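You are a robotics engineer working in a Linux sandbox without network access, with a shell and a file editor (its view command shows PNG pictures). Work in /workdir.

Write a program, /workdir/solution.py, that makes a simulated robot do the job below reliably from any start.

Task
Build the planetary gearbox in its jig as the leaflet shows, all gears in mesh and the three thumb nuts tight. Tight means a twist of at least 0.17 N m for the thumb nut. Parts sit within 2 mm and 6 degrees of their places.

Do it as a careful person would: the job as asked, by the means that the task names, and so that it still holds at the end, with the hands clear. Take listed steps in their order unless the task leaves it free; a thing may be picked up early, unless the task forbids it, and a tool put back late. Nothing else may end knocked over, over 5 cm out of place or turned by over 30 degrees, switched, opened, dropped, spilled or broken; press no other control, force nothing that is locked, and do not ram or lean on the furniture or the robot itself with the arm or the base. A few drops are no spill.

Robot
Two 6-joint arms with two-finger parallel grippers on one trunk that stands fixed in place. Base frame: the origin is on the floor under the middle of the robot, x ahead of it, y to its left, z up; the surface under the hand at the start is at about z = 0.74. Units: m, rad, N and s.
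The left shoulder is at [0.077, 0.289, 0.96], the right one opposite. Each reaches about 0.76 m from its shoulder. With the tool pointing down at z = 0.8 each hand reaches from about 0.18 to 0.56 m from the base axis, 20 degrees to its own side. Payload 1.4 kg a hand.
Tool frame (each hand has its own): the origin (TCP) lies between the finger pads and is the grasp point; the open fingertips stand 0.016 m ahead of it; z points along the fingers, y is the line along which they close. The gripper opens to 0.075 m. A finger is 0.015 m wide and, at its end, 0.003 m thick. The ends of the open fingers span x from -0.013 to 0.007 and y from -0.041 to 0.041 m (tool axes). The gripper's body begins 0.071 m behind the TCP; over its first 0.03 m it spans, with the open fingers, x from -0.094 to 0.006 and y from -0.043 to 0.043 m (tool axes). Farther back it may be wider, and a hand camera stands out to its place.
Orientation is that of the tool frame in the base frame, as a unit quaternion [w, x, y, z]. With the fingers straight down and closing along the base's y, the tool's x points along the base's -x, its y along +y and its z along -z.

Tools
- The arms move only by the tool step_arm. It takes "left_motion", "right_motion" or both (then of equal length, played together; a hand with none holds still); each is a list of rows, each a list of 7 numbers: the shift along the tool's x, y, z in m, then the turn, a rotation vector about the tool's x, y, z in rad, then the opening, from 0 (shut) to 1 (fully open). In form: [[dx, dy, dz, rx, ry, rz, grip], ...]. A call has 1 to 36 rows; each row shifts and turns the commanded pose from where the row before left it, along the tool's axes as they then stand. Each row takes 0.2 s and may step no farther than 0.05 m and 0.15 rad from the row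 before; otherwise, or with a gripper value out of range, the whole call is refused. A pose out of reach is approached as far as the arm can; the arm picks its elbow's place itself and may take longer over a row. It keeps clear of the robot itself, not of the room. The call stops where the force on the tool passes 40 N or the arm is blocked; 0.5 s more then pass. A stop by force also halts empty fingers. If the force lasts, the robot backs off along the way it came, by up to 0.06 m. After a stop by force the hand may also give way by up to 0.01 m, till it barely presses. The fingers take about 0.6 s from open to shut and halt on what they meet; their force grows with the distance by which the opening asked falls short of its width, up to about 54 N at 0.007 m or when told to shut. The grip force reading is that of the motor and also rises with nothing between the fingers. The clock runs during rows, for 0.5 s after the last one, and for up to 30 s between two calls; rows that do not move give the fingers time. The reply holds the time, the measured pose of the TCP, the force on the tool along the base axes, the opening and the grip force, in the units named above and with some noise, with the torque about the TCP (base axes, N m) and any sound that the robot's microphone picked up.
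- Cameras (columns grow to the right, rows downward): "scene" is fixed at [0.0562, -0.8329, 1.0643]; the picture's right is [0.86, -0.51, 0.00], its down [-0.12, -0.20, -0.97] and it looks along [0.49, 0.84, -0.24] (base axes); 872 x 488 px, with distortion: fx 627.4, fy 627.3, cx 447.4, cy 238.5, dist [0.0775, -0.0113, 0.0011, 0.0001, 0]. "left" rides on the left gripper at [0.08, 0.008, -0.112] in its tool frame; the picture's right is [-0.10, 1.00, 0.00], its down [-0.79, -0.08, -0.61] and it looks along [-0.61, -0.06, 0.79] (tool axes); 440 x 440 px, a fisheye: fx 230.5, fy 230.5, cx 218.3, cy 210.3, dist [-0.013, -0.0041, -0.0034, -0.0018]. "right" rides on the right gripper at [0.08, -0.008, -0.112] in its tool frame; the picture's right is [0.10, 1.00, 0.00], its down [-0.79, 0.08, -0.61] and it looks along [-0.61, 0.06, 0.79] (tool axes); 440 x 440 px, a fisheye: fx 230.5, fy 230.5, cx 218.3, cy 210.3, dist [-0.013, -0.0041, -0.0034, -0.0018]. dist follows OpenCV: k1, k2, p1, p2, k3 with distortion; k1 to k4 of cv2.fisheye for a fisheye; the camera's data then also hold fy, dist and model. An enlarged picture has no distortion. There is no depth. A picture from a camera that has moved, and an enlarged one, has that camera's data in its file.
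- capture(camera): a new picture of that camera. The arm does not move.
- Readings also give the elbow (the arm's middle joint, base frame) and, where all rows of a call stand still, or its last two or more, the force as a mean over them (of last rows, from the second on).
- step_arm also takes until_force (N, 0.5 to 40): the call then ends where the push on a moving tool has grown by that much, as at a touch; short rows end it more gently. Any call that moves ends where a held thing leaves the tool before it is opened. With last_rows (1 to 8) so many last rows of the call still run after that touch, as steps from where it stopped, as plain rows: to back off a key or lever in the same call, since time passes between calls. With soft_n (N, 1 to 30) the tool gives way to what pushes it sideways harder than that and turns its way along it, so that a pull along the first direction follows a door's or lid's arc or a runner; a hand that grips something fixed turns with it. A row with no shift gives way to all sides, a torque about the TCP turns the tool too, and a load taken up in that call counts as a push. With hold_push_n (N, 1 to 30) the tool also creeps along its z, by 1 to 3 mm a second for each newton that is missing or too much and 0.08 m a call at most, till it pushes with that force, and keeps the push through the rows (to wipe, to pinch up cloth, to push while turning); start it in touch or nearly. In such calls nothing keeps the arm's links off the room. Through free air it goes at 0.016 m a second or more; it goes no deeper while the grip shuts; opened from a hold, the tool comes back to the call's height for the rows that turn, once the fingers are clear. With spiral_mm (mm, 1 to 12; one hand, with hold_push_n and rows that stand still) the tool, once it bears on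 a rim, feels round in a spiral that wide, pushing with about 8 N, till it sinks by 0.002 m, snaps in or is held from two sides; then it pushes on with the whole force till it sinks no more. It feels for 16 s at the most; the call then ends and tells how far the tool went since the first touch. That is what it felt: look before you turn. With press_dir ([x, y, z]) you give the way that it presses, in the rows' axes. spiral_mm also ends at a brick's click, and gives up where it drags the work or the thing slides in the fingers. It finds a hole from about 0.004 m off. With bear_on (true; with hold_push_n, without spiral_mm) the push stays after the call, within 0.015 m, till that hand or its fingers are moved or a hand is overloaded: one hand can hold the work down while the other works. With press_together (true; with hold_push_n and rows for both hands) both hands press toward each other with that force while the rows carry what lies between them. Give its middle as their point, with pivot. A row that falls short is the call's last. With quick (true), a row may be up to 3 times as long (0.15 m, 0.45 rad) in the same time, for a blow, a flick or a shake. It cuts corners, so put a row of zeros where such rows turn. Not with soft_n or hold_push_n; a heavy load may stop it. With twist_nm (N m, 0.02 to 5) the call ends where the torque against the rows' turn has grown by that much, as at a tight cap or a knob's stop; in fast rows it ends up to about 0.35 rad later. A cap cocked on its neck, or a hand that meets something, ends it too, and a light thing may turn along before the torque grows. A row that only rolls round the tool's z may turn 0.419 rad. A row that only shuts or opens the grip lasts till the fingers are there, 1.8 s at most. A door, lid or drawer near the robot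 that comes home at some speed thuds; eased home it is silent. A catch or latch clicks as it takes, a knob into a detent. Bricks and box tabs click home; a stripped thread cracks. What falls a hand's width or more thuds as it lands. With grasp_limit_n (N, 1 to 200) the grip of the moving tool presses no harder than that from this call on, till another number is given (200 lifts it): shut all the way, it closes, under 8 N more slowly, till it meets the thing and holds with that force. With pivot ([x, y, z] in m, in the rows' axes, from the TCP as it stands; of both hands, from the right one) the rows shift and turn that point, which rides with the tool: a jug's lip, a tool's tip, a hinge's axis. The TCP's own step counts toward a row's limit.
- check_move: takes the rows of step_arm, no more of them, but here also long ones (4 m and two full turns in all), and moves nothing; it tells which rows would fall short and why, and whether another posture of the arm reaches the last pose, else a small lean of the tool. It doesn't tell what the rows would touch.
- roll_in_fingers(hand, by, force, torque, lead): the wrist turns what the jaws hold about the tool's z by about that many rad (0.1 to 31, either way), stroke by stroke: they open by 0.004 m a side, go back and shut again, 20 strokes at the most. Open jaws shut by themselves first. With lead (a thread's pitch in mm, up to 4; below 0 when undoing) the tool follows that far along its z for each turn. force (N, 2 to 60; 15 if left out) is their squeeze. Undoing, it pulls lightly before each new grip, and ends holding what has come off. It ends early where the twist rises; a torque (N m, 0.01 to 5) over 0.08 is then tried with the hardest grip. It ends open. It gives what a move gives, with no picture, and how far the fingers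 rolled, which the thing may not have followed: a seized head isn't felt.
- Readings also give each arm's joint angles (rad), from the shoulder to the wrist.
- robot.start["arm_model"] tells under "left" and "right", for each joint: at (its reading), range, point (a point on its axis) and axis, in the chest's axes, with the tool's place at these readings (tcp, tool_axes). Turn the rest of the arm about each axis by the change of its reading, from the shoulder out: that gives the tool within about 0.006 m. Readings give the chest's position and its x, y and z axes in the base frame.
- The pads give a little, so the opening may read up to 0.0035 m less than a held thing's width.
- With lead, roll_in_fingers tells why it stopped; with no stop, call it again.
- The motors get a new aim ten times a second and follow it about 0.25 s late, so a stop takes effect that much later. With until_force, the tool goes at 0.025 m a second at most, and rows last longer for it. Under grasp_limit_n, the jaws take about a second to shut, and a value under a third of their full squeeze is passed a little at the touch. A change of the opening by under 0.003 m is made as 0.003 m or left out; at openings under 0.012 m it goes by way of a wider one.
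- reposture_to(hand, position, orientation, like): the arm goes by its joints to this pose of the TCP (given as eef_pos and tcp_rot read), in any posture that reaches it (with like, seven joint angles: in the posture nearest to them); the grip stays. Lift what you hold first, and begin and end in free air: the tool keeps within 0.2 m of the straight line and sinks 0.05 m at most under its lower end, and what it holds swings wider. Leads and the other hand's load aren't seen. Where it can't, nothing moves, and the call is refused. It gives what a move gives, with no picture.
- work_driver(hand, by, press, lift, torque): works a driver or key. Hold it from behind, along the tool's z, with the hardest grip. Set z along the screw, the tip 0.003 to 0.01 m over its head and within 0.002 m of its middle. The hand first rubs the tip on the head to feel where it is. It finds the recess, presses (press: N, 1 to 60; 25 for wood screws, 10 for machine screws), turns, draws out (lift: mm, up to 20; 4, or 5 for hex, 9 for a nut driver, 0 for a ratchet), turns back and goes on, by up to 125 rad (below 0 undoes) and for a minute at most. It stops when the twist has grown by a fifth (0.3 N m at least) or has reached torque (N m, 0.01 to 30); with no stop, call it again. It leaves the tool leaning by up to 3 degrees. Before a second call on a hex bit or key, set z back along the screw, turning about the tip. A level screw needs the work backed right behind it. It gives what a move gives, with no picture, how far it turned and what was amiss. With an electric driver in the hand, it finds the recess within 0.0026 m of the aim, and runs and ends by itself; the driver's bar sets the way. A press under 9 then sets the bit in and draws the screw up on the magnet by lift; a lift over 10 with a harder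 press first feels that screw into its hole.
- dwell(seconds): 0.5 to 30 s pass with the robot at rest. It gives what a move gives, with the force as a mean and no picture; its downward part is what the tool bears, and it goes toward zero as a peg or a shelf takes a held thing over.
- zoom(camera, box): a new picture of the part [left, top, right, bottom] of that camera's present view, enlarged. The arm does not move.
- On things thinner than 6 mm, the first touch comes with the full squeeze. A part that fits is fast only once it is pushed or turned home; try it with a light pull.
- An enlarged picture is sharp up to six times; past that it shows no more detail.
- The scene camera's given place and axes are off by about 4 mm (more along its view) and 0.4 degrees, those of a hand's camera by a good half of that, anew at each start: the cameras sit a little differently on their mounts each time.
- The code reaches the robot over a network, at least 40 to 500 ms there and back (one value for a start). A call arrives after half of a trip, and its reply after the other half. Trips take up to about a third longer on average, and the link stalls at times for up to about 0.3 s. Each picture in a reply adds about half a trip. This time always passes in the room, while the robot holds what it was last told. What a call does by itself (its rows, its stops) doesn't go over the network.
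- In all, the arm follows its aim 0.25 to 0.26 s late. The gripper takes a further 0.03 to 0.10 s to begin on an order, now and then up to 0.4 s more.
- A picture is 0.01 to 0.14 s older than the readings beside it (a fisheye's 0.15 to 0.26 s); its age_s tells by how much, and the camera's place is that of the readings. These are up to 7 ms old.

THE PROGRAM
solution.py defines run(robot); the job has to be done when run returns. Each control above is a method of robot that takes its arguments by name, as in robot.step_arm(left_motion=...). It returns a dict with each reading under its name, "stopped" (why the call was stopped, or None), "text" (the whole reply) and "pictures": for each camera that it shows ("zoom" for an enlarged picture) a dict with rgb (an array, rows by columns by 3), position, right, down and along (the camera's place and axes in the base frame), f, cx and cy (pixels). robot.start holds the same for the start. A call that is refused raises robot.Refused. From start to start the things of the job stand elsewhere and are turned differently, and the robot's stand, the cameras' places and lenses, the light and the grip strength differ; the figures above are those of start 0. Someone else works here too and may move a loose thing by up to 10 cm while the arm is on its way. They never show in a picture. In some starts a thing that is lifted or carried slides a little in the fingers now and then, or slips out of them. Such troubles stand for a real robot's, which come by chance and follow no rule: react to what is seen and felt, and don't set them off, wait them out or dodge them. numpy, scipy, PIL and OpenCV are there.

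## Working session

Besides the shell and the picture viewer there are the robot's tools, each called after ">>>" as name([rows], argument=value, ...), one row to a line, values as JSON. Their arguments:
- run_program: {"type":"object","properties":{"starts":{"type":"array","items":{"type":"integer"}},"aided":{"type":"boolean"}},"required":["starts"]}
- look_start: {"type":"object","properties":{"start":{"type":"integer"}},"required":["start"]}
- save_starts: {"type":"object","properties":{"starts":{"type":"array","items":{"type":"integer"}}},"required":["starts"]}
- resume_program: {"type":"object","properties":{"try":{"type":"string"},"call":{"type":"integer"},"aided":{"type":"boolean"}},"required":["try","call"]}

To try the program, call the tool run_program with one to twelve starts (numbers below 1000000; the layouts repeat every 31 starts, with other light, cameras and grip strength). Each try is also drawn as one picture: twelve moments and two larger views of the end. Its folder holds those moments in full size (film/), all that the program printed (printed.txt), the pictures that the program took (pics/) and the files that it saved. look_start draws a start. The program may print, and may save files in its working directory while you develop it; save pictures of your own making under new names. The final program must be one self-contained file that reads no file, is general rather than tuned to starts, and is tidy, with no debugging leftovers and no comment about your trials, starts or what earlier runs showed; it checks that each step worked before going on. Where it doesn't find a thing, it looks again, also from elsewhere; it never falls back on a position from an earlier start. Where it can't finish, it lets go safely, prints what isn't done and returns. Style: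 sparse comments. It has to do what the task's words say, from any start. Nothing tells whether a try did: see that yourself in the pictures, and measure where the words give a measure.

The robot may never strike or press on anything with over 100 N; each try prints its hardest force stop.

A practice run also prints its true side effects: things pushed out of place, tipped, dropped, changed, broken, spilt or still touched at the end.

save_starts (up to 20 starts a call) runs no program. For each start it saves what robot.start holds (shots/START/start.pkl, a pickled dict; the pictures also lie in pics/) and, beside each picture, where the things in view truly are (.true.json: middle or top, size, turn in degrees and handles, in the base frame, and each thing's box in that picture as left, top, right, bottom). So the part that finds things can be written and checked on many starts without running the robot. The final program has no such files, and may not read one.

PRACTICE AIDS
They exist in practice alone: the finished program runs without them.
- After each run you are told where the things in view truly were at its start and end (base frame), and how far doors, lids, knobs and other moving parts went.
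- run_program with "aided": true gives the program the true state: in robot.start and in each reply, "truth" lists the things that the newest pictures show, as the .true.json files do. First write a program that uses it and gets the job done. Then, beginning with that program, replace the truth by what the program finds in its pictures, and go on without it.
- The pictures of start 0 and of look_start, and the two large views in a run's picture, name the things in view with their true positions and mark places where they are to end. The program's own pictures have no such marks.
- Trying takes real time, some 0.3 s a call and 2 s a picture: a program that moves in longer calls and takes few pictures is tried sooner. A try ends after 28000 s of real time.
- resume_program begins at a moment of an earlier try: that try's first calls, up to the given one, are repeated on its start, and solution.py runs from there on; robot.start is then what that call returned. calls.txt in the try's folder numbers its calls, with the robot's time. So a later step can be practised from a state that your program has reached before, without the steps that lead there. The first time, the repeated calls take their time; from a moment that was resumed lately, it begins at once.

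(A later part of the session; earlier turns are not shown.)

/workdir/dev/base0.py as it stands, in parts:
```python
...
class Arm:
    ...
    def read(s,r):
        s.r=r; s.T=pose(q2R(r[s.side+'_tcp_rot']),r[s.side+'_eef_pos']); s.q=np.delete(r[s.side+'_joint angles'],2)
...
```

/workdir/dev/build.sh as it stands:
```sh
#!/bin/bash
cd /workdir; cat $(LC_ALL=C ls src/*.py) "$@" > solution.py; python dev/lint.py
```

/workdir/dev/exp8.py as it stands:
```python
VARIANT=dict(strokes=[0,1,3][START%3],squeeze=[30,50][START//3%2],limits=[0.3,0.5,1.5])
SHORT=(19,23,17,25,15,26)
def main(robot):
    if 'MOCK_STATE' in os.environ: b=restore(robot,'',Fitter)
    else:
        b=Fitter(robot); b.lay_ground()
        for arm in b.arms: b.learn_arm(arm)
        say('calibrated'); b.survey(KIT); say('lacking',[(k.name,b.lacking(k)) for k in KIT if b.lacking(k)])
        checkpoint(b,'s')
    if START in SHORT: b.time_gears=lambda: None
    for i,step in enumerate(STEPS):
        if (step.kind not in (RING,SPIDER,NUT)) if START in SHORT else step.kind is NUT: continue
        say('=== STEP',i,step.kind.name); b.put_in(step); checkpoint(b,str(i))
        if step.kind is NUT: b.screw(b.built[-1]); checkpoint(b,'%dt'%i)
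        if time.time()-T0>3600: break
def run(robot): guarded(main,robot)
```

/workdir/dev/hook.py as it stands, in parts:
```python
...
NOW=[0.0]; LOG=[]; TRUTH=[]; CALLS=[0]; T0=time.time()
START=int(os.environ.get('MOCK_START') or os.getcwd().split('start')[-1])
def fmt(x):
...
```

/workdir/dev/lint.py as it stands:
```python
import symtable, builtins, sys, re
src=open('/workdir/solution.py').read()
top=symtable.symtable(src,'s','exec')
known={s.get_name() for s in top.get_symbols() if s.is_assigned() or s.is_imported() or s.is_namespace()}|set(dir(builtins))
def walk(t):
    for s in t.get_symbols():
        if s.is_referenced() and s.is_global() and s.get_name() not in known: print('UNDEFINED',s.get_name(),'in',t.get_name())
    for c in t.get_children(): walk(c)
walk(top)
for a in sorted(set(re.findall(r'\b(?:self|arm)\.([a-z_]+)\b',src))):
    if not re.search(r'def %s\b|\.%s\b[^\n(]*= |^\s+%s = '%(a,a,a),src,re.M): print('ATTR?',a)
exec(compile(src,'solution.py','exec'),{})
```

```bash
cd /workdir && cat src/d_view.py src/dd_find.py; cat dev/lint.py dev/mock.py dev/show.py; sed -n 150,260p mock/b/trace.txt | cut -c1-200
```

```text
# ---------------------------------------------------------------- pictures and model fitting

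NEAR = 0.02


class View:
    """A picture without distortion, and the camera's pose T."""

    def __init__(self, rgb, f, cx, cy, T):
        self.rgb, self.f, self.centre, self.T = rgb, f, np.array([cx, cy], float), T
        self.h, self.w = rgb.shape[:2]
        self.soft = cv2.GaussianBlur(np.sqrt(rgb.astype(np.float32) + 12) * 16, (0, 0), 0.8)
        self.colours = {}

    def pixels(self, X):
        return X[..., :2] / np.maximum(X[..., 2:], 1e-4) * self.f + self.centre

    def project(self, P):
        return self.pixels(apply(inv(self.T), P))

    def ray(self, uv):
        uv = np.asarray(uv, float)
        return unit(np.concatenate([(uv - self.centre) / self.f, np.ones_like(uv[..., :1])], -1) @ self.T[:3, :3].T)

    def on_level(self, uv, z):
        d = self.ray(uv)
        return self.T[:3, 3] + d * (z - self.T[2, 3]) / d[..., 2:]

    def inside(self, uv, margin=0):
        return ((uv >= margin) & (uv <= np.array([self.w, self.h]) - 1 - margin)).all(-1)

    def turned(self, R, middle, cell, half):
        """This picture as a camera with the axes R would see it, about a point and at a given size of a pixel there."""
        X = (middle - self.T[:3, 3]) @ R
        f, centre = X[2] / cell, half - X[:2] / cell
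        rays = np.dstack(np.meshgrid(np.arange(2 * half + 1) - centre[0], np.arange(2 * half + 1) - centre[1], f))
        source = self.pixels(rays @ R.T @ self.T[:3, :3]).astype(np.float32)
        rgb = cv2.GaussianBlur(self.rgb, (0, 0), max(0.4 * self.f / f, 0.3))
        view = View(cv2.remap(rgb, source, None, cv2.INTER_LINEAR, borderMode=cv2.BORDER_REPLICATE), f, *centre, pose(R, self.T[:3, 3]))
        view.hand = cv2.remap(self.hand, source, None, cv2.INTER_NEAREST)
        return view

    def draw(self, mesh, T):
        """Nearness and face number of a mesh at each pixel, packed into one integer."""
        M = inv(self.T) @ T
        X, normals = apply(M, mesh.points), mesh.normals @ M[:3, :3].T
        offset = np.einsum('ij,ij->i', normals, apply(M, mesh.middles))
        faces = np.flatnonzero((offset < -1e-7) & (X[mesh.quads, 2] > NEAR).all(1))
        uv = self.pixels(X)[mesh.quads[faces]]
        top = np.ceil(uv[..., 1].min(1).clip(0, self.h)).astype(int)
        bottom = np.ceil(uv[..., 1].max(1).clip(0, self.h)).astype(int)
        k, row = ragged(bottom - top)
        y = top[k] + row
        a, b = uv[k], np.roll(uv, -1, 1)[k]
        rise = b[..., 1] - a[..., 1]
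        t = (y[:, None] - a[..., 1]) / np.where(rise == 0, 1e-12, rise)
        x = a[..., 0] + t * (b[..., 0] - a[..., 0])
        crossed = (t >= 0) & (t <= 1)
        left = np.ceil(np.where(crossed, x, 1e9).min(1).clip(0, self.w)).astype(int)
        right = np.ceil(np.where(crossed, x, -1e9).max(1).clip(0, self.w)).astype(int)
        face = faces[k]
        plane = normals[face] / offset[face, None]
        slope = plane[:, 0] / self.f
        first = slope * (left - self.centre[0]) + plane[:, 1] * (y - self.centre[1]) / self.f + plane[:, 2]
        span, step = ragged(np.maximum(right - left, 0))
        nearness = np.minimum(first[span] + slope[span] * step, 1 / X[:, 2].clip(NEAR).min()).clip(0.1)
        packed = np.zeros(self.h * self.w, np.int64)
        np.maximum.at(packed, (y * self.w + left)[span] + step, ((nearness * 1e6).astype(np.int64) << 16) + face[span] + 1)
        return packed.reshape(self.h, self.w)

    def cover(self, bodies):
        packed = np.zeros((self.h, self.w), np.int64)
        for mesh, T in bodies:
            uv = self.pixels(apply(inv(self.T) @ T, mesh.points))
            if (uv.max(0) > 0).all() and (uv.min(0) < (self.w, self.h)).all():
                np.maximum(packed, self.draw(mesh, T), out=packed)
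        return packed


def depth_of(packed):
    return 1e6 / np.maximum(packed >> 16, 1).astype(np.float32)


def face_of(packed):
    return (packed & 0xFFFF) - 1


def edge_samples(view, mesh, T, cover, spacing):
    """Points on the visible edges of a mesh (own axes), their normals in the picture, and which are outline."""
    M = inv(view.T) @ T
    eye = inv(M)[:3, 3]
    front = np.einsum('ij,ij->i', mesh.normals, eye - mesh.middles) > 0
    f = front[mesh.sides]
    use = (f[:, 0] != f[:, 1]) | (mesh.sharp & f[:, 0])
    ends = mesh.points[mesh.edges[use]]
    X = apply(M, ends)
    ahead = (X[..., 2] > NEAR).all(1)
    ends, uv = ends[ahead], view.pixels(X[ahead])
    run = uv[:, 1] - uv[:, 0]
    length = np.linalg.norm(run, axis=1)
    counts = np.diff(np.floor(np.r_[0, np.cumsum(length.clip(0, 900))] / spacing)).astype(int)
    k, place = ragged(counts)
    P = ends[k, 0] + ((place + 0.5) / counts[k])[:, None] * (ends[k, 1] - ends[k, 0])
    normal = unit(run[k][:, ::-1] * (1, -1))
    weight = np.clip(length[k] / 4, 0.5, 1)
    X = apply(M, P)
    uv = view.pixels(X)
    ok = view.inside(uv, 4)
    P, normal, weight, z, uv = P[ok], normal[ok], weight[ok], X[ok, 2], uv[ok]
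    own = view.draw(mesh, T)
    side = np.round(uv[:, None] + normal[:, None] * np.array([-1.2, 1.2])[:, None]).astype(int)
    beside = own[side[..., 1], side[..., 0]]
    depth, face = depth_of(beside), face_of(beside)
    slack = 0.3 * MM + 2.5 * z / view.f
    ok = depth.max(1) > z - slack
    ok &= (np.abs(depth - z[:, None]) < 3 * slack[:, None]).any(1) | (depth.min(1) > z)
    ok &= depth.min(1) > z - 4 * slack
    bend = np.einsum('ij,ij->i', mesh.normals[face[:, 0]], mesh.normals[face[:, 1]])
    outline = (face < 0).any(1)
    ok &= (face >= 0).any(1)
    ok &= outline | (bend < 0.9) | (np.ptp(depth, axis=1) > 2 * slack) | (mesh.skins[face[:, 0]] != mesh.skins[face[:, 1]])
    if cover is not None:
        at = np.round(uv).astype(int)
        ok &= cover[at[:, 1], at[:, 0]] > z - slack
    normal[face[:, 0] < 0] *= -1
    return P[ok], normal[ok], weight[ok], outline[ok]


def edge_strength(view, uv, normal, reach):
    """How strong an edge crosses each normal, at steps of one pixel from -reach to reach."""
    steps = np.arange(-reach - 1, reach + 2, dtype=np.float32)
    line = (uv[:, None] + normal[:, None] * steps[:, None]).astype(np.float32)
    aside = (normal[:, None, ::-1] * (1, -1)).astype(np.float32)
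    a, b, c = (cv2.remap(view.soft, line + aside * s, None, cv2.INTER_LINEAR, borderMode=cv2.BORDER_REPLICATE) for s in (-1, 0, 1))
    mean = (a + b + c) / 3
    across = np.linalg.norm(mean[:, 2:] - mean[:, :-2], axis=2)
    return np.maximum(across - 0.7 * np.linalg.norm(c - a, axis=2)[:, 1:-1], 0)


def edge_hits(strength, count=3):
    """The offsets and weights of the best few peaks along each normal."""
    reach = strength.shape[1] // 2
    a, b, c = strength[:, :-2], strength[:, 1:-1], strength[:, 2:]
    steps = np.arange(-reach + 1, reach)
    merit = np.where((b >= a) & (b > c), b * b / (b * b + 14.0 ** 2), 0)
    best = np.argsort(-merit * (1 - 0.4 * (steps / reach) ** 2), axis=1)[:, :count]
    offset = steps + 0.5 * (a - c) / np.minimum(a - 2 * b + c, -1e-6)
    return np.take_along_axis(offset, best, 1), np.take_along_axis(merit, best, 1)


class Fit:
    def __init__(self, T, score, count, info):
        self.T, self.score, self.count, self.info = T, score, count, info


def fit(views, mesh, T, sigma, reaches=(10, 6, 3), covers=None, spacing=4.0, prior=None):
    """Refines the pose of a mesh by its edges. sigma is how far it may go, per axis (m, rad)."""
    prior = T if prior is None else prior
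    stiff = np.diag(1 / np.square(sigma))
    covers = covers or [None] * len(views)
    score, count, info = 0.0, 0, stiff
    for reach in reaches:
        found = []
        for view, cover in zip(views, covers):
            P, normal, weight, _ = edge_samples(view, mesh, T, cover, spacing * (1.5 if reach > 4 else 1))
            if len(P) > 5:
                uv = view.project(apply(T, P))
                offsets, merit = edge_hits(edge_strength(view, uv, normal, reach + 1))
                found.append((view, P, normal, weight, np.einsum('ij,ij->i', uv, normal)[:, None] + offsets, merit))
        if not found:
            return Fit(T, 0.0, 0, stiff * 0)
        for width in np.geomspace(reach * 0.6, max(reach * 0.2, 0.6), 5):
            info, pull, total, count = np.zeros((6, 6)), np.zeros(6), 0.0, 0.0
            for view, P, normal, weight, targets, merit in found:
                arm = P @ T[:3, :3].T
                X = apply(inv(view.T), arm + T[:3, 3])
                misses = targets - np.einsum('ij,ij->i', view.pixels(X), normal)[:, None]
                likely = merit * np.exp(-0.5 * (misses / width) ** 2)
                share = likely / (likely.sum(1, keepdims=True) + 0.15) * weight[:, None]
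                grad = np.c_[normal, -np.einsum('ij,ij->i', normal, X[:, :2]) / X[:, 2]] * (view.f / X[:, 2:])
                grad = grad @ view.T[:3, :3].T
                J = np.c_[grad, np.cross(arm, grad)]
                info += (J.T * share.sum(1)) @ J
                pull += J.T @ (share * misses).sum(1)
                total += ((merit * np.exp(-0.5 * (misses / 0.9) ** 2)).max(1) * weight).sum()
                count += weight.sum()
            scale = 1 / (2 + 2 * width) ** 2
            info *= scale
            T = moved(T, np.linalg.solve(info + stiff, pull * scale + stiff @ between(T, prior)))
            score = total / count
    return Fit(T, score, count, info)


def edge_maps(view, blur):
    """Edge strength by direction, in eight bins, spread by blur pixels."""
    gx, gy = (cv2.Sobel(view.soft, cv2.CV_32F, *d, ksize=3) / 4 for d in ((1, 0), (0, 1)))
    xx, xy, yy = (gx * gx).sum(2), (gx * gy).sum(2), (gy * gy).sum(2)
    maps = []
    for angle in np.arange(8) * np.pi / 8:
        c, s = float(np.cos(angle)), float(np.sin(angle))
        power = np.maximum(c * c * xx + 2 * c * s * xy + s * s * yy - 3 * (s * s * xx - 2 * c * s * xy + c * c * yy), 0)
        maps.append(cv2.GaussianBlur(power / (power + 20.0 ** 2), (0, 0), blur))
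    return np.array(maps)


def slides(view, mesh, T, maps, reach, step, cover=None, count=3):
    """The best shifts of a mesh across the picture, as (merit, pose)."""
    P, normal, weight, _ = edge_samples(view, mesh, T, cover, 6.0)
    if len(P) < 10:
        return []
    uv = np.round(view.project(apply(T, P))).astype(int)
    bins = np.round(np.arctan2(normal[:, 1], normal[:, 0]) / np.pi * 8).astype(int) % 8
    steps = np.arange(-(reach // step), reach // step + 1) * step
    padded = np.pad(maps, ((0, 0), (reach, reach), (reach, reach)))
    merit = np.zeros((len(steps), len(steps)), np.float32)
    for (u, v), b in zip(uv + reach + steps[0], bins):
        merit += padded[b, v:v + len(steps) * step:step, u:u + len(steps) * step:step]
    peaks = np.argwhere(merit >= cv2.dilate(merit, np.ones((5, 5))))
    peaks = peaks[np.argsort(-merit[tuple(peaks.T)])[:count]]
    depth = apply(inv(view.T) @ T, P)[:, 2].mean()
    return [(merit[i, j] / len(P), shift(*view.T[:3, :2] @ steps[[j, i]] * depth / view.f) @ T) for i, j in peaks]



# ---------------------------------------------------------------- finding a part of a known kind in any pose

PATCH = 18      # a part's radius in a search patch, in cells


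def ramp(x, none, full):
    return np.clip((x - none) / (full - none), 0, 1)


def colour_map(view, colour, distance):
    """How much each pixel looks like a colour, from 0 to 1."""
    if colour not in view.colours:
        rgb = cv2.GaussianBlur(view.rgb.astype(np.float32), (0, 0), 1)
        red, green, blue = np.moveaxis(np.log(rgb + 15) - 0.43 * np.log(270 - rgb), -1, 0)
        a, b = red - green, green - blue
        wide = np.ones((int(0.018 * view.f / distance) * 2 + 1,) * 2)
        view.colours[colour] = {
            'red': lambda: ramp(a, 0.6, 0.9) * ramp(b - 0.12 * a, 0.25, 0.05),
            'orange': lambda: ramp(a, 0.58, 0.85) * ramp(b - 0.12 * a, 0.05, 0.25) * ramp(b - 2 * a, 0.3, 0),
            'yellow': lambda: ramp(b - 0.6 * a, 0.55, 0.85) * ramp(a, -0.2, 0) * ramp(a, 0.9, 0.7),
            'green': lambda: ramp(a, -0.15, -0.4) * ramp(b, 0.35, 0.55),
            'teal': lambda: ramp(a, -0.2, -0.5) * ramp(b, 0.55, 0.35) * ramp(b, -0.3, -0.1),
            'blue': lambda: ramp(b, -0.08, -0.3) * ramp(a + 0.2 * b, 0.2, 0.05) * ramp(a - b, -0.2, 0),
            'purple': lambda: ramp(b, -0.08, -0.3) * ramp(a + 0.2 * b, 0.05, 0.2),
            'white': lambda: ramp(cv2.morphologyEx(blue, cv2.MORPH_TOPHAT, wide), 0.3, 0.6) * ramp(np.hypot(a, b), 0.55, 0.35),
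            'black': lambda: (ramp(cv2.morphologyEx(red, cv2.MORPH_BLACKHAT, wide), 0.3, 0.8) * ramp(red, 3.1, 2.5)
                              * ramp(np.hypot(a - 0.15, b - 0.25), 0.6, 0.4)),
        }[colour]().astype(np.float32)
    return view.colours[colour]


def silhouette(view, mesh, T, rim):
    """The pixels that show a part's own colour, and those just around it."""
    face = face_of(view.draw(mesh, T))
    grown = cv2.dilate((face >= 0).astype(np.uint8), np.ones((2 * rim + 1,) * 2))
    return (face >= 0) & (mesh.skins == 'body')[face], (face < 0) & (grown > 0)


def aspects(kind):
    """A part as seen from all sides: its rotation in the camera's axes, its edges, its inside and its surround."""
    if kind.aspects is None:
        kind.aspects, sector = [], 2 * np.pi / kind.order
        stage = View(np.zeros((180, 180, 3), np.uint8), 70 * 0.25 / kind.mesh.radius, 90, 90, shift(z=-0.25))

        def some(rows, count):
            return rows[np.linspace(0, len(rows) - 1, min(len(rows), count)).astype(int)]

        for slant in np.arange(0, 91 if kind.flips else 181, 10) * DEG:
            count = int(np.ceil(sector * np.sin(slant) / np.clip(sector / 3, 10 * DEG, 14 * DEG) - 1e-6)) or 1
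            for azimuth in np.arange(count) * sector / count:
                R = about(EX, np.pi - slant) @ about(EZ, azimuth)
                T = pose(R, -R @ kind.mesh.middle)
                P, normal, _, outline = edge_samples(stage, kind.mesh, T, None, 4.0)
                use = np.r_[some(np.flatnonzero(outline), 90), some(np.flatnonzero(~outline), 70 if kind.mesh.radius < 0.03 else 25)]
                spots = [stage.project(apply(T, P[use]))]
                spots += [some(np.argwhere(mask[::2, ::2].T) * 2, 60) for mask in silhouette(stage, kind.mesh, T, 8)]
                kind.aspects.append((R, np.arctan2(*normal[use].T[::-1]), *((s - 90) * PATCH / 70 for s in spots)))
    return kind.aspects


def alike(kind, A, B, apart, angle):
    if norm(apply(A, kind.mesh.middle) - apply(B, kind.mesh.middle)) > apart:
        return False
    return (np.einsum('ij,kij->k', A[:3, :3], (B @ kind.symmetries)[:, :3, :3]) > 1 + 2 * np.cos(angle)).any()


def guesses(view, kind, middle, reach, counts=(3, 7)):
    """Likely poses of a part that lies about at middle: some upright ones and some of any tilt."""
    cell = kind.mesh.radius / PATCH
    n = int(reach / cell) + 1
    half = int(PATCH * 1.35) + n
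    patch = view.turned(aligning(EZ, unit(middle - view.T[:3, 3])), middle, cell / 3, 3 * half)
< truncated lines 298-357 >
...(src,'/workdir/solution.py','exec'))
COL=dict(blue=(50,90,200),green=(70,190,70),yellow=(235,195,40),orange=(245,130,30),white=(245,245,240),red=(215,45,45),teal=(50,190,175),black=(45,42,40),purple=(140,70,200))
class Mock:
    class Refused(Exception): pass
        S=pickle.load(open(path,'rb')); s.start=S['start']; s.t=0.0; s.jig=S['jig']
        s.parts=[Part(KINDS[n],T) for n,T in S['loose']]+[Part(KINDS[n],s.jig@T) for n,T in S.get('built',[])]
        s.arms={}
        for k,n in enumerate(('left','right')):
            a=Arm(s,n); a.errors,a.seat,a.given_mount,a.lens=S['arms'][k]; a.held=None
            if 'more' in S: a.aim=S['more'][k][0]
            else: a.aim=a.forward(a.joints_for(pose(pointing(0,0),(0.27,-0.44*a.side,1.0))))
            s.arms[n]=a
        s.ground=Mesh([box(-135,135,-350,350,-38,-24)]); s.n=0
    def reply(s):
        r=dict(time=s.t,stopped=None,text='',pictures={})
        for n,a in s.arms.items():
            q=a.inverse(a.aim); x,y,z,w=Rotation.from_matrix(a.aim[:3,:3]).as_quat()
            r.update({n+'_tcp_rot':[w,x,y,z],n+'_eef_pos':list(a.aim[:3,3]),n+'_joint angles':list(np.insert(q,2,0)),n+'_width':a.width,n+'_wrist_force':[0,0,0],n+'_ft_torque':[0,0,0],n+'_gripper_force':0})
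        return r
    def tool(s,a): return a.true_pose(a.inverse(a.aim))
    def dwell(s,seconds): s.t+=seconds; return s.reply()
    def step_arm(s,left_motion=None,right_motion=None,**k):
        for n,rows in (('left',left_motion),('right',right_motion)):
            if rows is None: continue
            a=s.arms[n]; assert 1<=len(rows)<=36
            for r in rows:
                r=np.array(r); assert norm(r[:3])<=0.05 and norm(r[3:6])<=0.15+1e-9 and 0<=r[6]<=1,r
                a.aim=a.aim@pose(rot(r[3:6]),r[:3]); s.t+=0.2; T=s.tool(a); want=r[6]*SPAN
                q=a.inverse(a.aim)
                if norm(between(a.forward(q),a.aim)[:3])>0.003 or min((q-LOWEST).min(),(HIGHEST-q).min())<-0.06: say('MOCK out of reach',q)
                if a.held and want>a.width+0.001: s.drop(a.held); a.held=None
                if not a.held:
                    for p in s.parts if want<a.width-0.001 else ():
                        P=apply(inv(T)@p.T,p.kind.cloud); P=P[(P[:,2]<0.016)&(P[:,2]>0.004)&(P[:,0]<0.0065)&(P[:,0]>-0.006)&(abs(P[:,1])<a.width/2)]
                        if len(P)>5 and np.ptp(P[:,1])>want: a.held=p; a.rel=inv(T)@p.T; want=np.ptp(P[:,1])-0.001; break
                    a.width=want
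                if a.held: a.held.T=T@a.rel
        s.t+=0.5; return s.reply()
    def drop(s,p):
        J=inv(s.jig)@p.T
        if norm(J[:2,3])<0.06:
            hs=[st.height for st in STEPS if st.kind is p.kind]; h=max([x for x in hs if x<J[2,3]+0.004] or [hs[0]])
            if p.kind is NUT: h=J[2,3]
            p.T=s.jig@pose(about(EZ,yaw_of(p.kind.upward(J))),(*J[:2,3],h))
        elif tilt_of(p.kind.upward(p.T))<42*DEG: p.T=pose(about(EZ,yaw_of(p.kind.upward(p.T))),(*p.T[:2,3],BOARD-p.kind.bottom))
    def zoom(s,camera,box):
        a=s.arms[camera]; L=a.lens; l,t,r,b=box; assert 0<=l<r<=440 and 0<=t<b<=440
        d=np.array([(l,(t+b)/2),(r,(t+b)/2),((l+r)/2,t),((l+r)/2,b)])-(L['cx'],L['cy']); X=unit(d)*np.tan(norm(d)/L['f'])[:,None]
        lo,hi=X.min(0),X.max(0); f=440/(hi-lo).max(); c=220-(lo+hi)/2*f; T=s.tool(a)
        v=View(np.zeros((440,440,3),np.uint8),f,*c,T@a.mount); im=np.full((440,440,3),150.0); best=np.zeros((440,440),np.int64)
        B=[(s.ground,s.jig,(215,180,120)),(BASE,s.jig,(190,188,185)),(STANDS,s.jig,(50,48,45)),(Mesh(finger_solids(a.width)),T,(30,30,30))]+[(p.mesh,p.T,COL[p.kind.colour]) for p in s.parts]
        for mesh,M,col in B:
            if mesh is s.ground:
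                P=apply(inv(s.jig),v.on_level(np.dstack(np.meshgrid(np.arange(440),np.arange(440))),BOARD)); im[(abs(P[...,0])<0.135)&(abs(P[...,1])<0.35)]=col; continue
            k=v.cover([(mesh,M)]); m=k>best
            if m.any():
                best[m]=k[m]; C=np.where((mesh.skins=='steel')[:,None],(120,120,125),np.where((mesh.skins=='brass')[:,None],(200,160,60),col))
                im[m]=(C*(0.62+0.38*(mesh.normals@M[:3,:3].T@unit(np.array([0.35,0.2,1]))))[:,None])[face_of(k[m])]
        C=a.aim@a.given_mount; s.t+=0.2
        rgb=(cv2.GaussianBlur(im,(0,0),0.8)+np.random.randn(440,440,3)*2).clip(0,255).astype(np.uint8)
        return dict(pictures=dict(zoom=dict(rgb=rgb,f=f,cx=c[0],cy=c[1],position=C[:3,3],right=C[:3,0],down=C[:3,1],along=C[:3,2])))
if __name__=='__main__':
    path=os.path.abspath(sys.argv[1]); d='/workdir/mock/'+(sys.argv[2] if len(sys.argv)>2 else 'a'); os.system(f'rm -rf {d}; mkdir -p {d}'); os.chdir(d)
    os.environ['MOCK_STATE']=path[len('/workdir/runs/'):]
    m=Mock(path); run(m); print('done',m.t,time.process_time())
# python dev/show.py RUN n1 n2 ... [size=400] [cols=4] [raw=1]
from vis import *
import glob
exec(load('a','b','c','d'))
M={k.name:k.mesh for k in KIT}; M['base']=BASE
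def getview(run,n):
    d=pickle.load(open(glob.glob(f'{run}/v/{int(n):03d}_*.pkl')[0],'rb'))
    w=View(cv2.imdecode(d['rgb'],1),d['f'],*d['centre'],d['T']); w.tool=d['tool']
    w.hand=cv2.erode(depth_of(w.cover([(Mesh(finger_solids(d['width'])),w.tool),(PALM,w.tool)])),np.ones((7,7)))
    return w,d
if __name__=='__main__':
    o=dict(size=400,cols=4,raw=0); ns=[]
    for a in sys.argv[2:]:
        if '=' in a: o[a.split('=')[0]]=int(a.split('=')[1])
        elif '-' in a: ns+=range(int(a.split('-')[0]),int(a.split('-')[1])+1)
        else: ns.append(int(a))
    ims=[]
    for n in ns:
        w,d=getview(sys.argv[1],n); B=[(M[m],T) for m,T in d['bodies']]
        cover=np.minimum(w.hand,depth_of(w.cover(B))+0.001)
        for b in ([[]] if o['raw']==1 else [[],B] if o['raw']==2 else [B]):
            im=overlay(globals(),w,b,o['size']/440,cover)
            cv2.putText(im,'%d t%.0f'%(n,d['time']),(2,12),0,0.45,(255,255,0),1); ims.append(im)
    mont(ims,'dev/a.png',o['cols'],1)
[ 199.1 #241 r31] PLACED middle carrier [-0.0 -0.0 0.1 -0.0 -0.0 -0.1] sight [5.9 4.0 -7.0]
[ 199.1 #241 r31] CHECKPOINT 7 241
[ 199.1 #241 r31] === STEP 8 input sun
[ 199.1 #241 r31] PICK input sun right lean 42 in part 70 tilt 112 w 26.50 slack 0.10
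[ 202.4 #243 r32] identify v57 input sun OK edge 0.62 col 0.98 n 715 tilt 112 [-178.5 -187.4 -23.0] low 741.5
[ 205.2 #245 r32]  lower [0.0 0.0 17.0 -0.0 -0.0 -0.0] -> [0.0 0.0 -0.0 -0.0 0.0 -0.0] F [0.0 0.0 0.0]
[ 205.9 #246 r32]  picked width 25.5 [0.0 0.0 -0.0 -0.0 0.0 -0.0] [0.0 0.0 0.0]
[ 205.9 #246 r32] SET DOWN input sun
[ 207.8 #248 r33] held v58 input sun edge 0.60 width 25.5 change [0.2 -0.0 -0.3 -0.0 0.1 -0.0]
[ 213.5 #250 r33] held v59 input sun edge 0.46 width 25.5 change [0.0 -0.0 -0.0 0.0 0.1 -0.0]
[ 215.0 #251 r33]  lower [0.0 0.0 16.1 0.0 -0.0 -0.0] -> [-0.0 0.0 -0.0 0.0 -0.0 -0.0] F [0.0 0.0 0.0]
[ 215.0 #251 r33]  release tilt 31 lean 39
[ 217.1 #253 r34] identify v60 input sun OK edge 0.43 col 0.97 n 462 tilt 1 [-99.3 -124.3 -15.5] low 753.7
[ 217.1 #253 r34] PICK input sun right lean 28 in part 28 tilt 1 w 10.00 slack 0.79
[ 221.4 #255 r35] identify v61 input sun OK edge 0.56 col 0.98 n 683 tilt 0 [-99.2 -124.4 -15.5] low 753.9
[ 224.2 #257 r35]  lower [-0.0 0.0 17.0 -0.0 0.0 -0.0] -> [0.0 0.0 0.0 -0.0 0.0 -0.0] F [0.0 0.0 0.0]
[ 224.9 #258 r35]  picked width 9.0 [0.0 0.0 0.0 -0.0 0.0 -0.0] [0.0 0.0 0.0]
[ 224.9 #258 r35]  goal [0.0 0.0 23.9 59.7] drop 0.00 lean 28 slack 0.78
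[ 229.0 #260 r36] held v62 input sun edge 0.51 width 9.0 change [-0.0 -0.0 0.0 0.1 -0.0 -0.0]
[ 229.0 #261 r36] jig v63 edge 0.84 n 474 change [-0.0 0.0 -0.0 0.0 -0.0 -0.0]
[ 229.0 #262 r36] review v64 middle c [0.1 0.0 19.5 30.0]
[ 229.0 #262 r36]  goal [0.0 0.0 23.9 59.9] drop 0.00 lean 28 slack 0.78
[ 232.0 #264 r36]  lower [0.0 0.0 13.6 -0.0 -0.0 -0.0] -> [0.0 0.0 0.0 -0.0 -0.0 -0.0] F [0.0 0.0 0.0]
[ 232.0 #264 r36]  release tilt 0 lean 28
[ 234.1 #266 r36] jig v65 edge 0.81 n 510 change [0.0 0.0 -0.0 -0.0 0.0 0.0]
[ 234.1 #267 r37] identify v66 input sun OK edge 0.55 col 0.98 n 651 tilt 0 [-0.1 -0.0 32.4] low 801.9
[ 234.1 #267 r37] PLACED input sun [-0.1 -0.0 -0.0 0.1 0.0 0.1] sight [5.8 3.9 -7.2]
[ 234.1 #267 r37] CHECKPOINT 8 267
[ 234.1 #267 r37] === STEP 9 planet
[ 234.1 #267 r37] PICK planet left lean 28 in part 28 tilt 1 w 26.50 slack 0.72
[ 241.7 #270 r38] identify v67 planet OK edge 0.60 col 0.68 n 854 tilt 1 [-133.6 284.9 -17.2] low 754.7
[ 244.5 #272 r38]  lower [-0.0 -0.0 17.0 -0.0 -0.0 -0.0] -> [-0.0 -0.0 0.0 -0.0 0.0 -0.0] F [0.0 0.0 0.0]
[ 245.2 #273 r38]  picked width 25.5 [-0.0 -0.0 0.0 -0.0 0.0 -0.0] [0.0 0.0 0.0]
[ 245.2 #273 r38]  goal [-20.7 12.0 23.9 -75.1] drop 0.74 lean 28 slack 0.64
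[ 250.1 #275 r38] held v68 planet edge 0.54 width 25.5 change [0.1 0.0 -0.2 0.0 -0.1 -0.0]
[ 250.1 #276 r39] jig v69 edge 0.83 n 532 change [0.0 -0.0 0.0 0.0 -0.0 0.0]
[ 250.1 #277 r39] review v70 middle c [-0.0 0.0 19.5 30.0] input su [-0.1 -0.1 23.9 59.8]
[ 250.1 #277 r39]  goal [-20.8 12.0 23.9 -74.8] drop 2.87 lean 28 slack 0.64
[ 253.1 #279 r39]  lower [0.0 0.0 13.1 -0.0 -0.0 -0.0] -> [-0.0 0.0 0.0 -0.0 -0.0 -0.0] F [0.0 0.0 0.0]
[ 253.1 #279 r39]  release tilt 0 lean 28
[ 255.2 #281 r39] jig v71 edge 0.82 n 554 change [-0.0 0.0 0.0 0.0 0.0 0.0]
[ 255.2 #282 r40] identify v72 planet OK edge 0.57 col 0.66 n 826 tilt 0 [-20.8 12.1 29.9] low 801.9
[ 255.2 #282 r40] PLACED planet [-0.0 0.0 0.0 -0.1 0.1 -0.0] sight [7.3 -0.3 -6.8]
[ 255.2 #282 r40] CHECKPOINT 9 282
[ 255.2 #282 r40] === STEP 10 planet
[ 255.2 #282 r40] PICK planet left lean 35 in part 35 tilt 0 w 26.50 slack 0.80
[ 260.1 #284 r41] identify v73 planet OK edge 0.57 col 0.82 n 855 tilt 0 [-43.8 367.9 -31.5] low 740.5
[ 262.9 #286 r41]  lower [-0.0 -0.0 17.0 -0.0 -0.0 0.0] -> [0.0 0.0 0.0 0.0 -0.0 0.0] F [0.0 0.0 0.0]
[ 263.6 #287 r41]  picked width 25.3 [0.0 0.0 0.0 0.0 -0.0 0.0] [0.0 0.0 0.0]
[ 263.6 #287 r41]  goal [20.8 12.0 23.9 75.2] drop 1.36 lean 35 slack 0.57
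[ 269.1 #289 r42] held v74 planet edge 0.52 width 25.3 change [0.1 0.0 -0.1 -0.0 -0.0 0.0]
[ 269.1 #290 r42] jig v75 edge 0.82 n 451 change [0.0 -0.0 -0.0 -0.0 -0.0 -0.0]
[ 269.1 #291 r42] review v76 middle c [0.0 0.0 19.5 30.0] input su [-0.1 -0.1 23.9 59.9] planet [-20.8 12.1 23.9 -74.8]
[ 269.1 #291 r42]  goal [20.8 12.0 23.9 75.1] drop 1.44 lean 35 slack 0.57
[ 272.1 #293 r42]  lower [0.0 0.0 14.6 -0.0 0.0 -0.0] -> [0.0 0.0 0.0 -0.0 -0.0 -0.0] F [0.0 0.0 0.0]
[ 272.1 #293 r42]  release tilt 0 lean 35
[ 274.2 #295 r42] jig v77 edge 0.79 n 420 change [-0.0 0.0 0.0 -0.0 0.0 -0.0]
[ 274.2 #296 r43] identify v78 planet OK edge 0.59 col 0.82 n 530 tilt 0 [20.8 12.0 29.9] low 801.9
[ 274.2 #296 r43] PLACED planet [-0.0 0.0 -0.0 0.0 0.1 0.1] sight [8.0 -0.3 -6.0]
[ 274.2 #296 r43] CHECKPOINT 10 296
[ 274.2 #296 r43] === STEP 11 planet
[ 274.2 #296 r43] PICK planet left lean 36 in part 126 tilt 90 w 26.50 slack 0.31
[ 277.9 #298 r44] identify v79 planet OK edge 0.62 col 0.64 n 881 tilt 90 [-147.1 233.3 -23.6] low 741.0
[ 280.7 #300 r44]  lower [0.0 0.0 17.0 -0.0 0.0 -0.0] -> [0.0 0.0 0.0 -0.0 -0.0 -0.0] F [0.0 0.0 0.0]
[ 281.4 #301 r44]  picked width 25.3 [0.0 0.0 0.0 -0.0 -0.0 -0.0] [0.0 0.0 0.0]
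[ 281.4 #301 r44] SET DOWN planet
[ 284.1 #303 r44] held v80 planet edge 0.65 width 25.3 change [0.1 0.0 -0.3 0.0 0.0 0.0]
[ 290.6 #305 r45] held v81 planet edge 0.61 width 25.3 change [0.0 0.0 -0.0 0.0 0.0 0.0]
[ 292.1 #306 r45]  lower [0.0 0.0 16.0 0.0 0.0 -0.0] -> [0.0 0.0 0.0 -0.0 -0.0 -0.0] F [0.0 0.0 0.0]
[ 292.1 #306 r45]  release tilt 11 lean 43
[ 294.2 #308 r46] identify v82 planet OK edge 0.59 col 0.90 n 614 tilt 0 [-99.1 120.7 -18.2] low 753.8
[ 294.2 #308 r46] PICK planet right lean 28 in part 28 tilt 0 w 26.50 slack 0.90
[ 304.6 #311 r46] identify v83 planet OK edge 0.60 col 0.67 n 869 tilt 0 [-99.1 120.7 -18.0] low 754.0
[ 307.4 #313 r46]  lower [-0.0 0.0 17.0 -0.0 0.0 -0.0] -> [0.0 0.0 0.0 0.0 0.0 -0.0] F [0.0 0.0 0.0]
[ 308.1 #314 r46]  picked width 25.5 [0.0 0.0 0.0 0.0 0.0 -0.0] [0.0 0.0 0.0]
[ 308.1 #314 r46]  goal [-0.0 -24.0 23.9 -14.9] drop 0.36 lean 28 slack 0.80
[ 312.2 #316 r47] held v84 planet edge 0.54 width 25.5 change [0.0 0.0 -0.0 0.0 -0.0 0.0]
[ 312.2 #317 r47] jig v85 edge 0.79 n 445 change [-0.0 0.0 -0.0 0.0 -0.0 -0.0]
[ 312.2 #318 r47] review v86 middle c [0.1 -0.0 19.5 30.0] input su [-0.1 -0.1 23.9 60.0] planet [-20.7 12.1 23.9 -74.8] planet [20.8 12.0 23.9 75.0]
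[ 312.2 #318 r47]  goal [0.0 -24.0 23.9 -15.0] drop 0.37 lean 28 slack 0.80
[ 315.4 #320 r47]  lower [-0.0 0.0 15.6 -0.0 0.0 -0.0] -> [-0.0 -0.0 -0.0 -0.0 0.0 -0.0] F [0.0 0.0 0.0]
[ 315.4 #320 r47]  release tilt 0 lean 28
[ 317.5 #322 r48] jig v87 edge 0.79 n 454 change [0.0 -0.0 0.0 -0.0 0.0 0.0]
[ 317.5 #323 r49] identify v88 planet OK edge 0.58 col 0.61 n 845 tilt 0 [-0.0 -24.1 30.0] low 802.0
[ 317.5 #323 r49] PLACED planet [-0.0 -0.1 0.1 -0.0 0.0 -0.0] sight [3.3 6.7 -6.6]
[ 317.5 #323 r49] CHECKPOINT 11 323
[ 317.5 #323 r49] === STEP 12 ring
[ 319.4 #326 r49] jig v89 edge 0.81 n 536 change [0.0 -0.0 0.1 -0.0 0.0 -0.0]
[ 319.4 #327 r49] review v90 middle c [-0.0 -0.0 19.5 30.0] input su [-0.1 -0.0 23.8 59.9] planet [-20.8 12.1 23.8 -74.8] planet [20.8 12.1 23.8 75.1] planet [0.1 -24.0 23.7 -15.0]
[ 319.4 #327 r49] mesh error 0.14
[ 319.4 #327 r49] PICK ring left lean 38 in part 49 tilt 12 w 10.20 slack 0.34
[ 327.6 #330 r50] identify v91 ring OK edge 0.40 col 0.87 n 1191 tilt 12 [145.8 289.6 -16.3] low 740.2
[ 330.4 #332 r50]  lower [0.0 0.0 17.0 0.0 -0.0 0.0] -> [0.0 0.0 -0.0 0.0 0.0 0.0] F [0.0 0.0 0.0]
[ 331.1 #333 r50]  picked width 9.7 [0.0 0.0 -0.0 0.0 0.0 0.0] [0.0 0.0 0.0]
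[ 331.1 #333 r50]  goal [0.0 0.0 19.3 0.0] drop 0.00 lean 49 slack 1.21
[ 334.8 #335 r51] held v92 ring edge 0.46 width 9.7 change [-0.1 0.0 -0.3 0.0 -0.3 -0.0]
[ 334.8 #336 r51] jig v93 edge 0.80 n 412 change [0.0 0.0 -0.1 -0.0 -0.0 -0.0]
[ 334.8 #337 r52] review v94 middle c [-0.1 0.0 19.5 29.9] input su [-0.0 -0.1 23.9 60.0] planet [-20.7 12.0 23.9 -74.8] planet [21.0 12.0 23.8 75.1] planet [0.1 -24.1 23.8 -15.1]
[ 334.8 #337 r52]  goal [0.0 0.0 19.3 0.0] drop 0.00 lean 49 slack 1.22
[ 338.8 #339 r52]  lower [0.0 0.0 37.7 -0.0 -0.0 -0.0] -> [0.0 0.0 -0.0 -0.0 0.0 -0.0] F [0.0 0.0 0.0]
[ 338.8 #339 r52]  release tilt 0 lean 49
[ 340.9 #341 r52] jig v95 edge 0.71 n 434 change [-0.0 0.0 0.0 0.0 0.0 0.0]
[ 340.9 #342 r53] identify v96 ring OK edge 0.44 col 0.78 n 729 tilt 0 [0.0 -0.0 28.9] low 797.2
[ 340.9 #342 r53] PLACED ring [0.0 0.0 -0.1 0.0 -0.0 -0.0] sight [8.0 -4.2 -4.2]
[ 340.9 #342 r53] CHECKPOINT 12 342
[ 340.9 #342 r53] === STEP 13 spider
[ 340.9 #342 r53] PICK spider right lean 21 in part 21 tilt 0 w 14.00 slack 0.63
[ 348.7 #345 r54] identify v97 spider OK edge 0.78 col 0.96 n 372 tilt 0 [60.8 -285.4 -10.6] low 764.4
[ 351.5 #347 r54]  lower [-0.0 0.0 17.0 0.0 -0.0 -0.0] -> [-0.0 0.0 0.0 0.0 -0.0 -0.0] F [0.0 0.0 0.0]
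[ 352.2 #348 r54]  picked width 13.0 [-0.0 0.0 0.0 0.0 -0.0 -0.0] [0.0 0.0 0.0]
[ 352.2 #348 r54]  goal [0.0 0.0 38.6 120.0] drop 0.00 lean 21 slack 0.62
```

```bash
cd /workdir && python - <<'E'
import re
s=open('dev/hook.py').read()
s=s.replace("START=int(os.environ.get('MOCK_START') or os.getcwd().split('start')[-1])","START=int(os.environ.get('MOCK_START') or (os.getcwd().split('start')[-1] if 'start' in os.getcwd() else 0))")
open('dev/hook.py','w').write(s)
E
OMP_NUM_THREADS=1 dev/build.sh dev/hook.py dev/exp8.py
```

```text
(no output)
```

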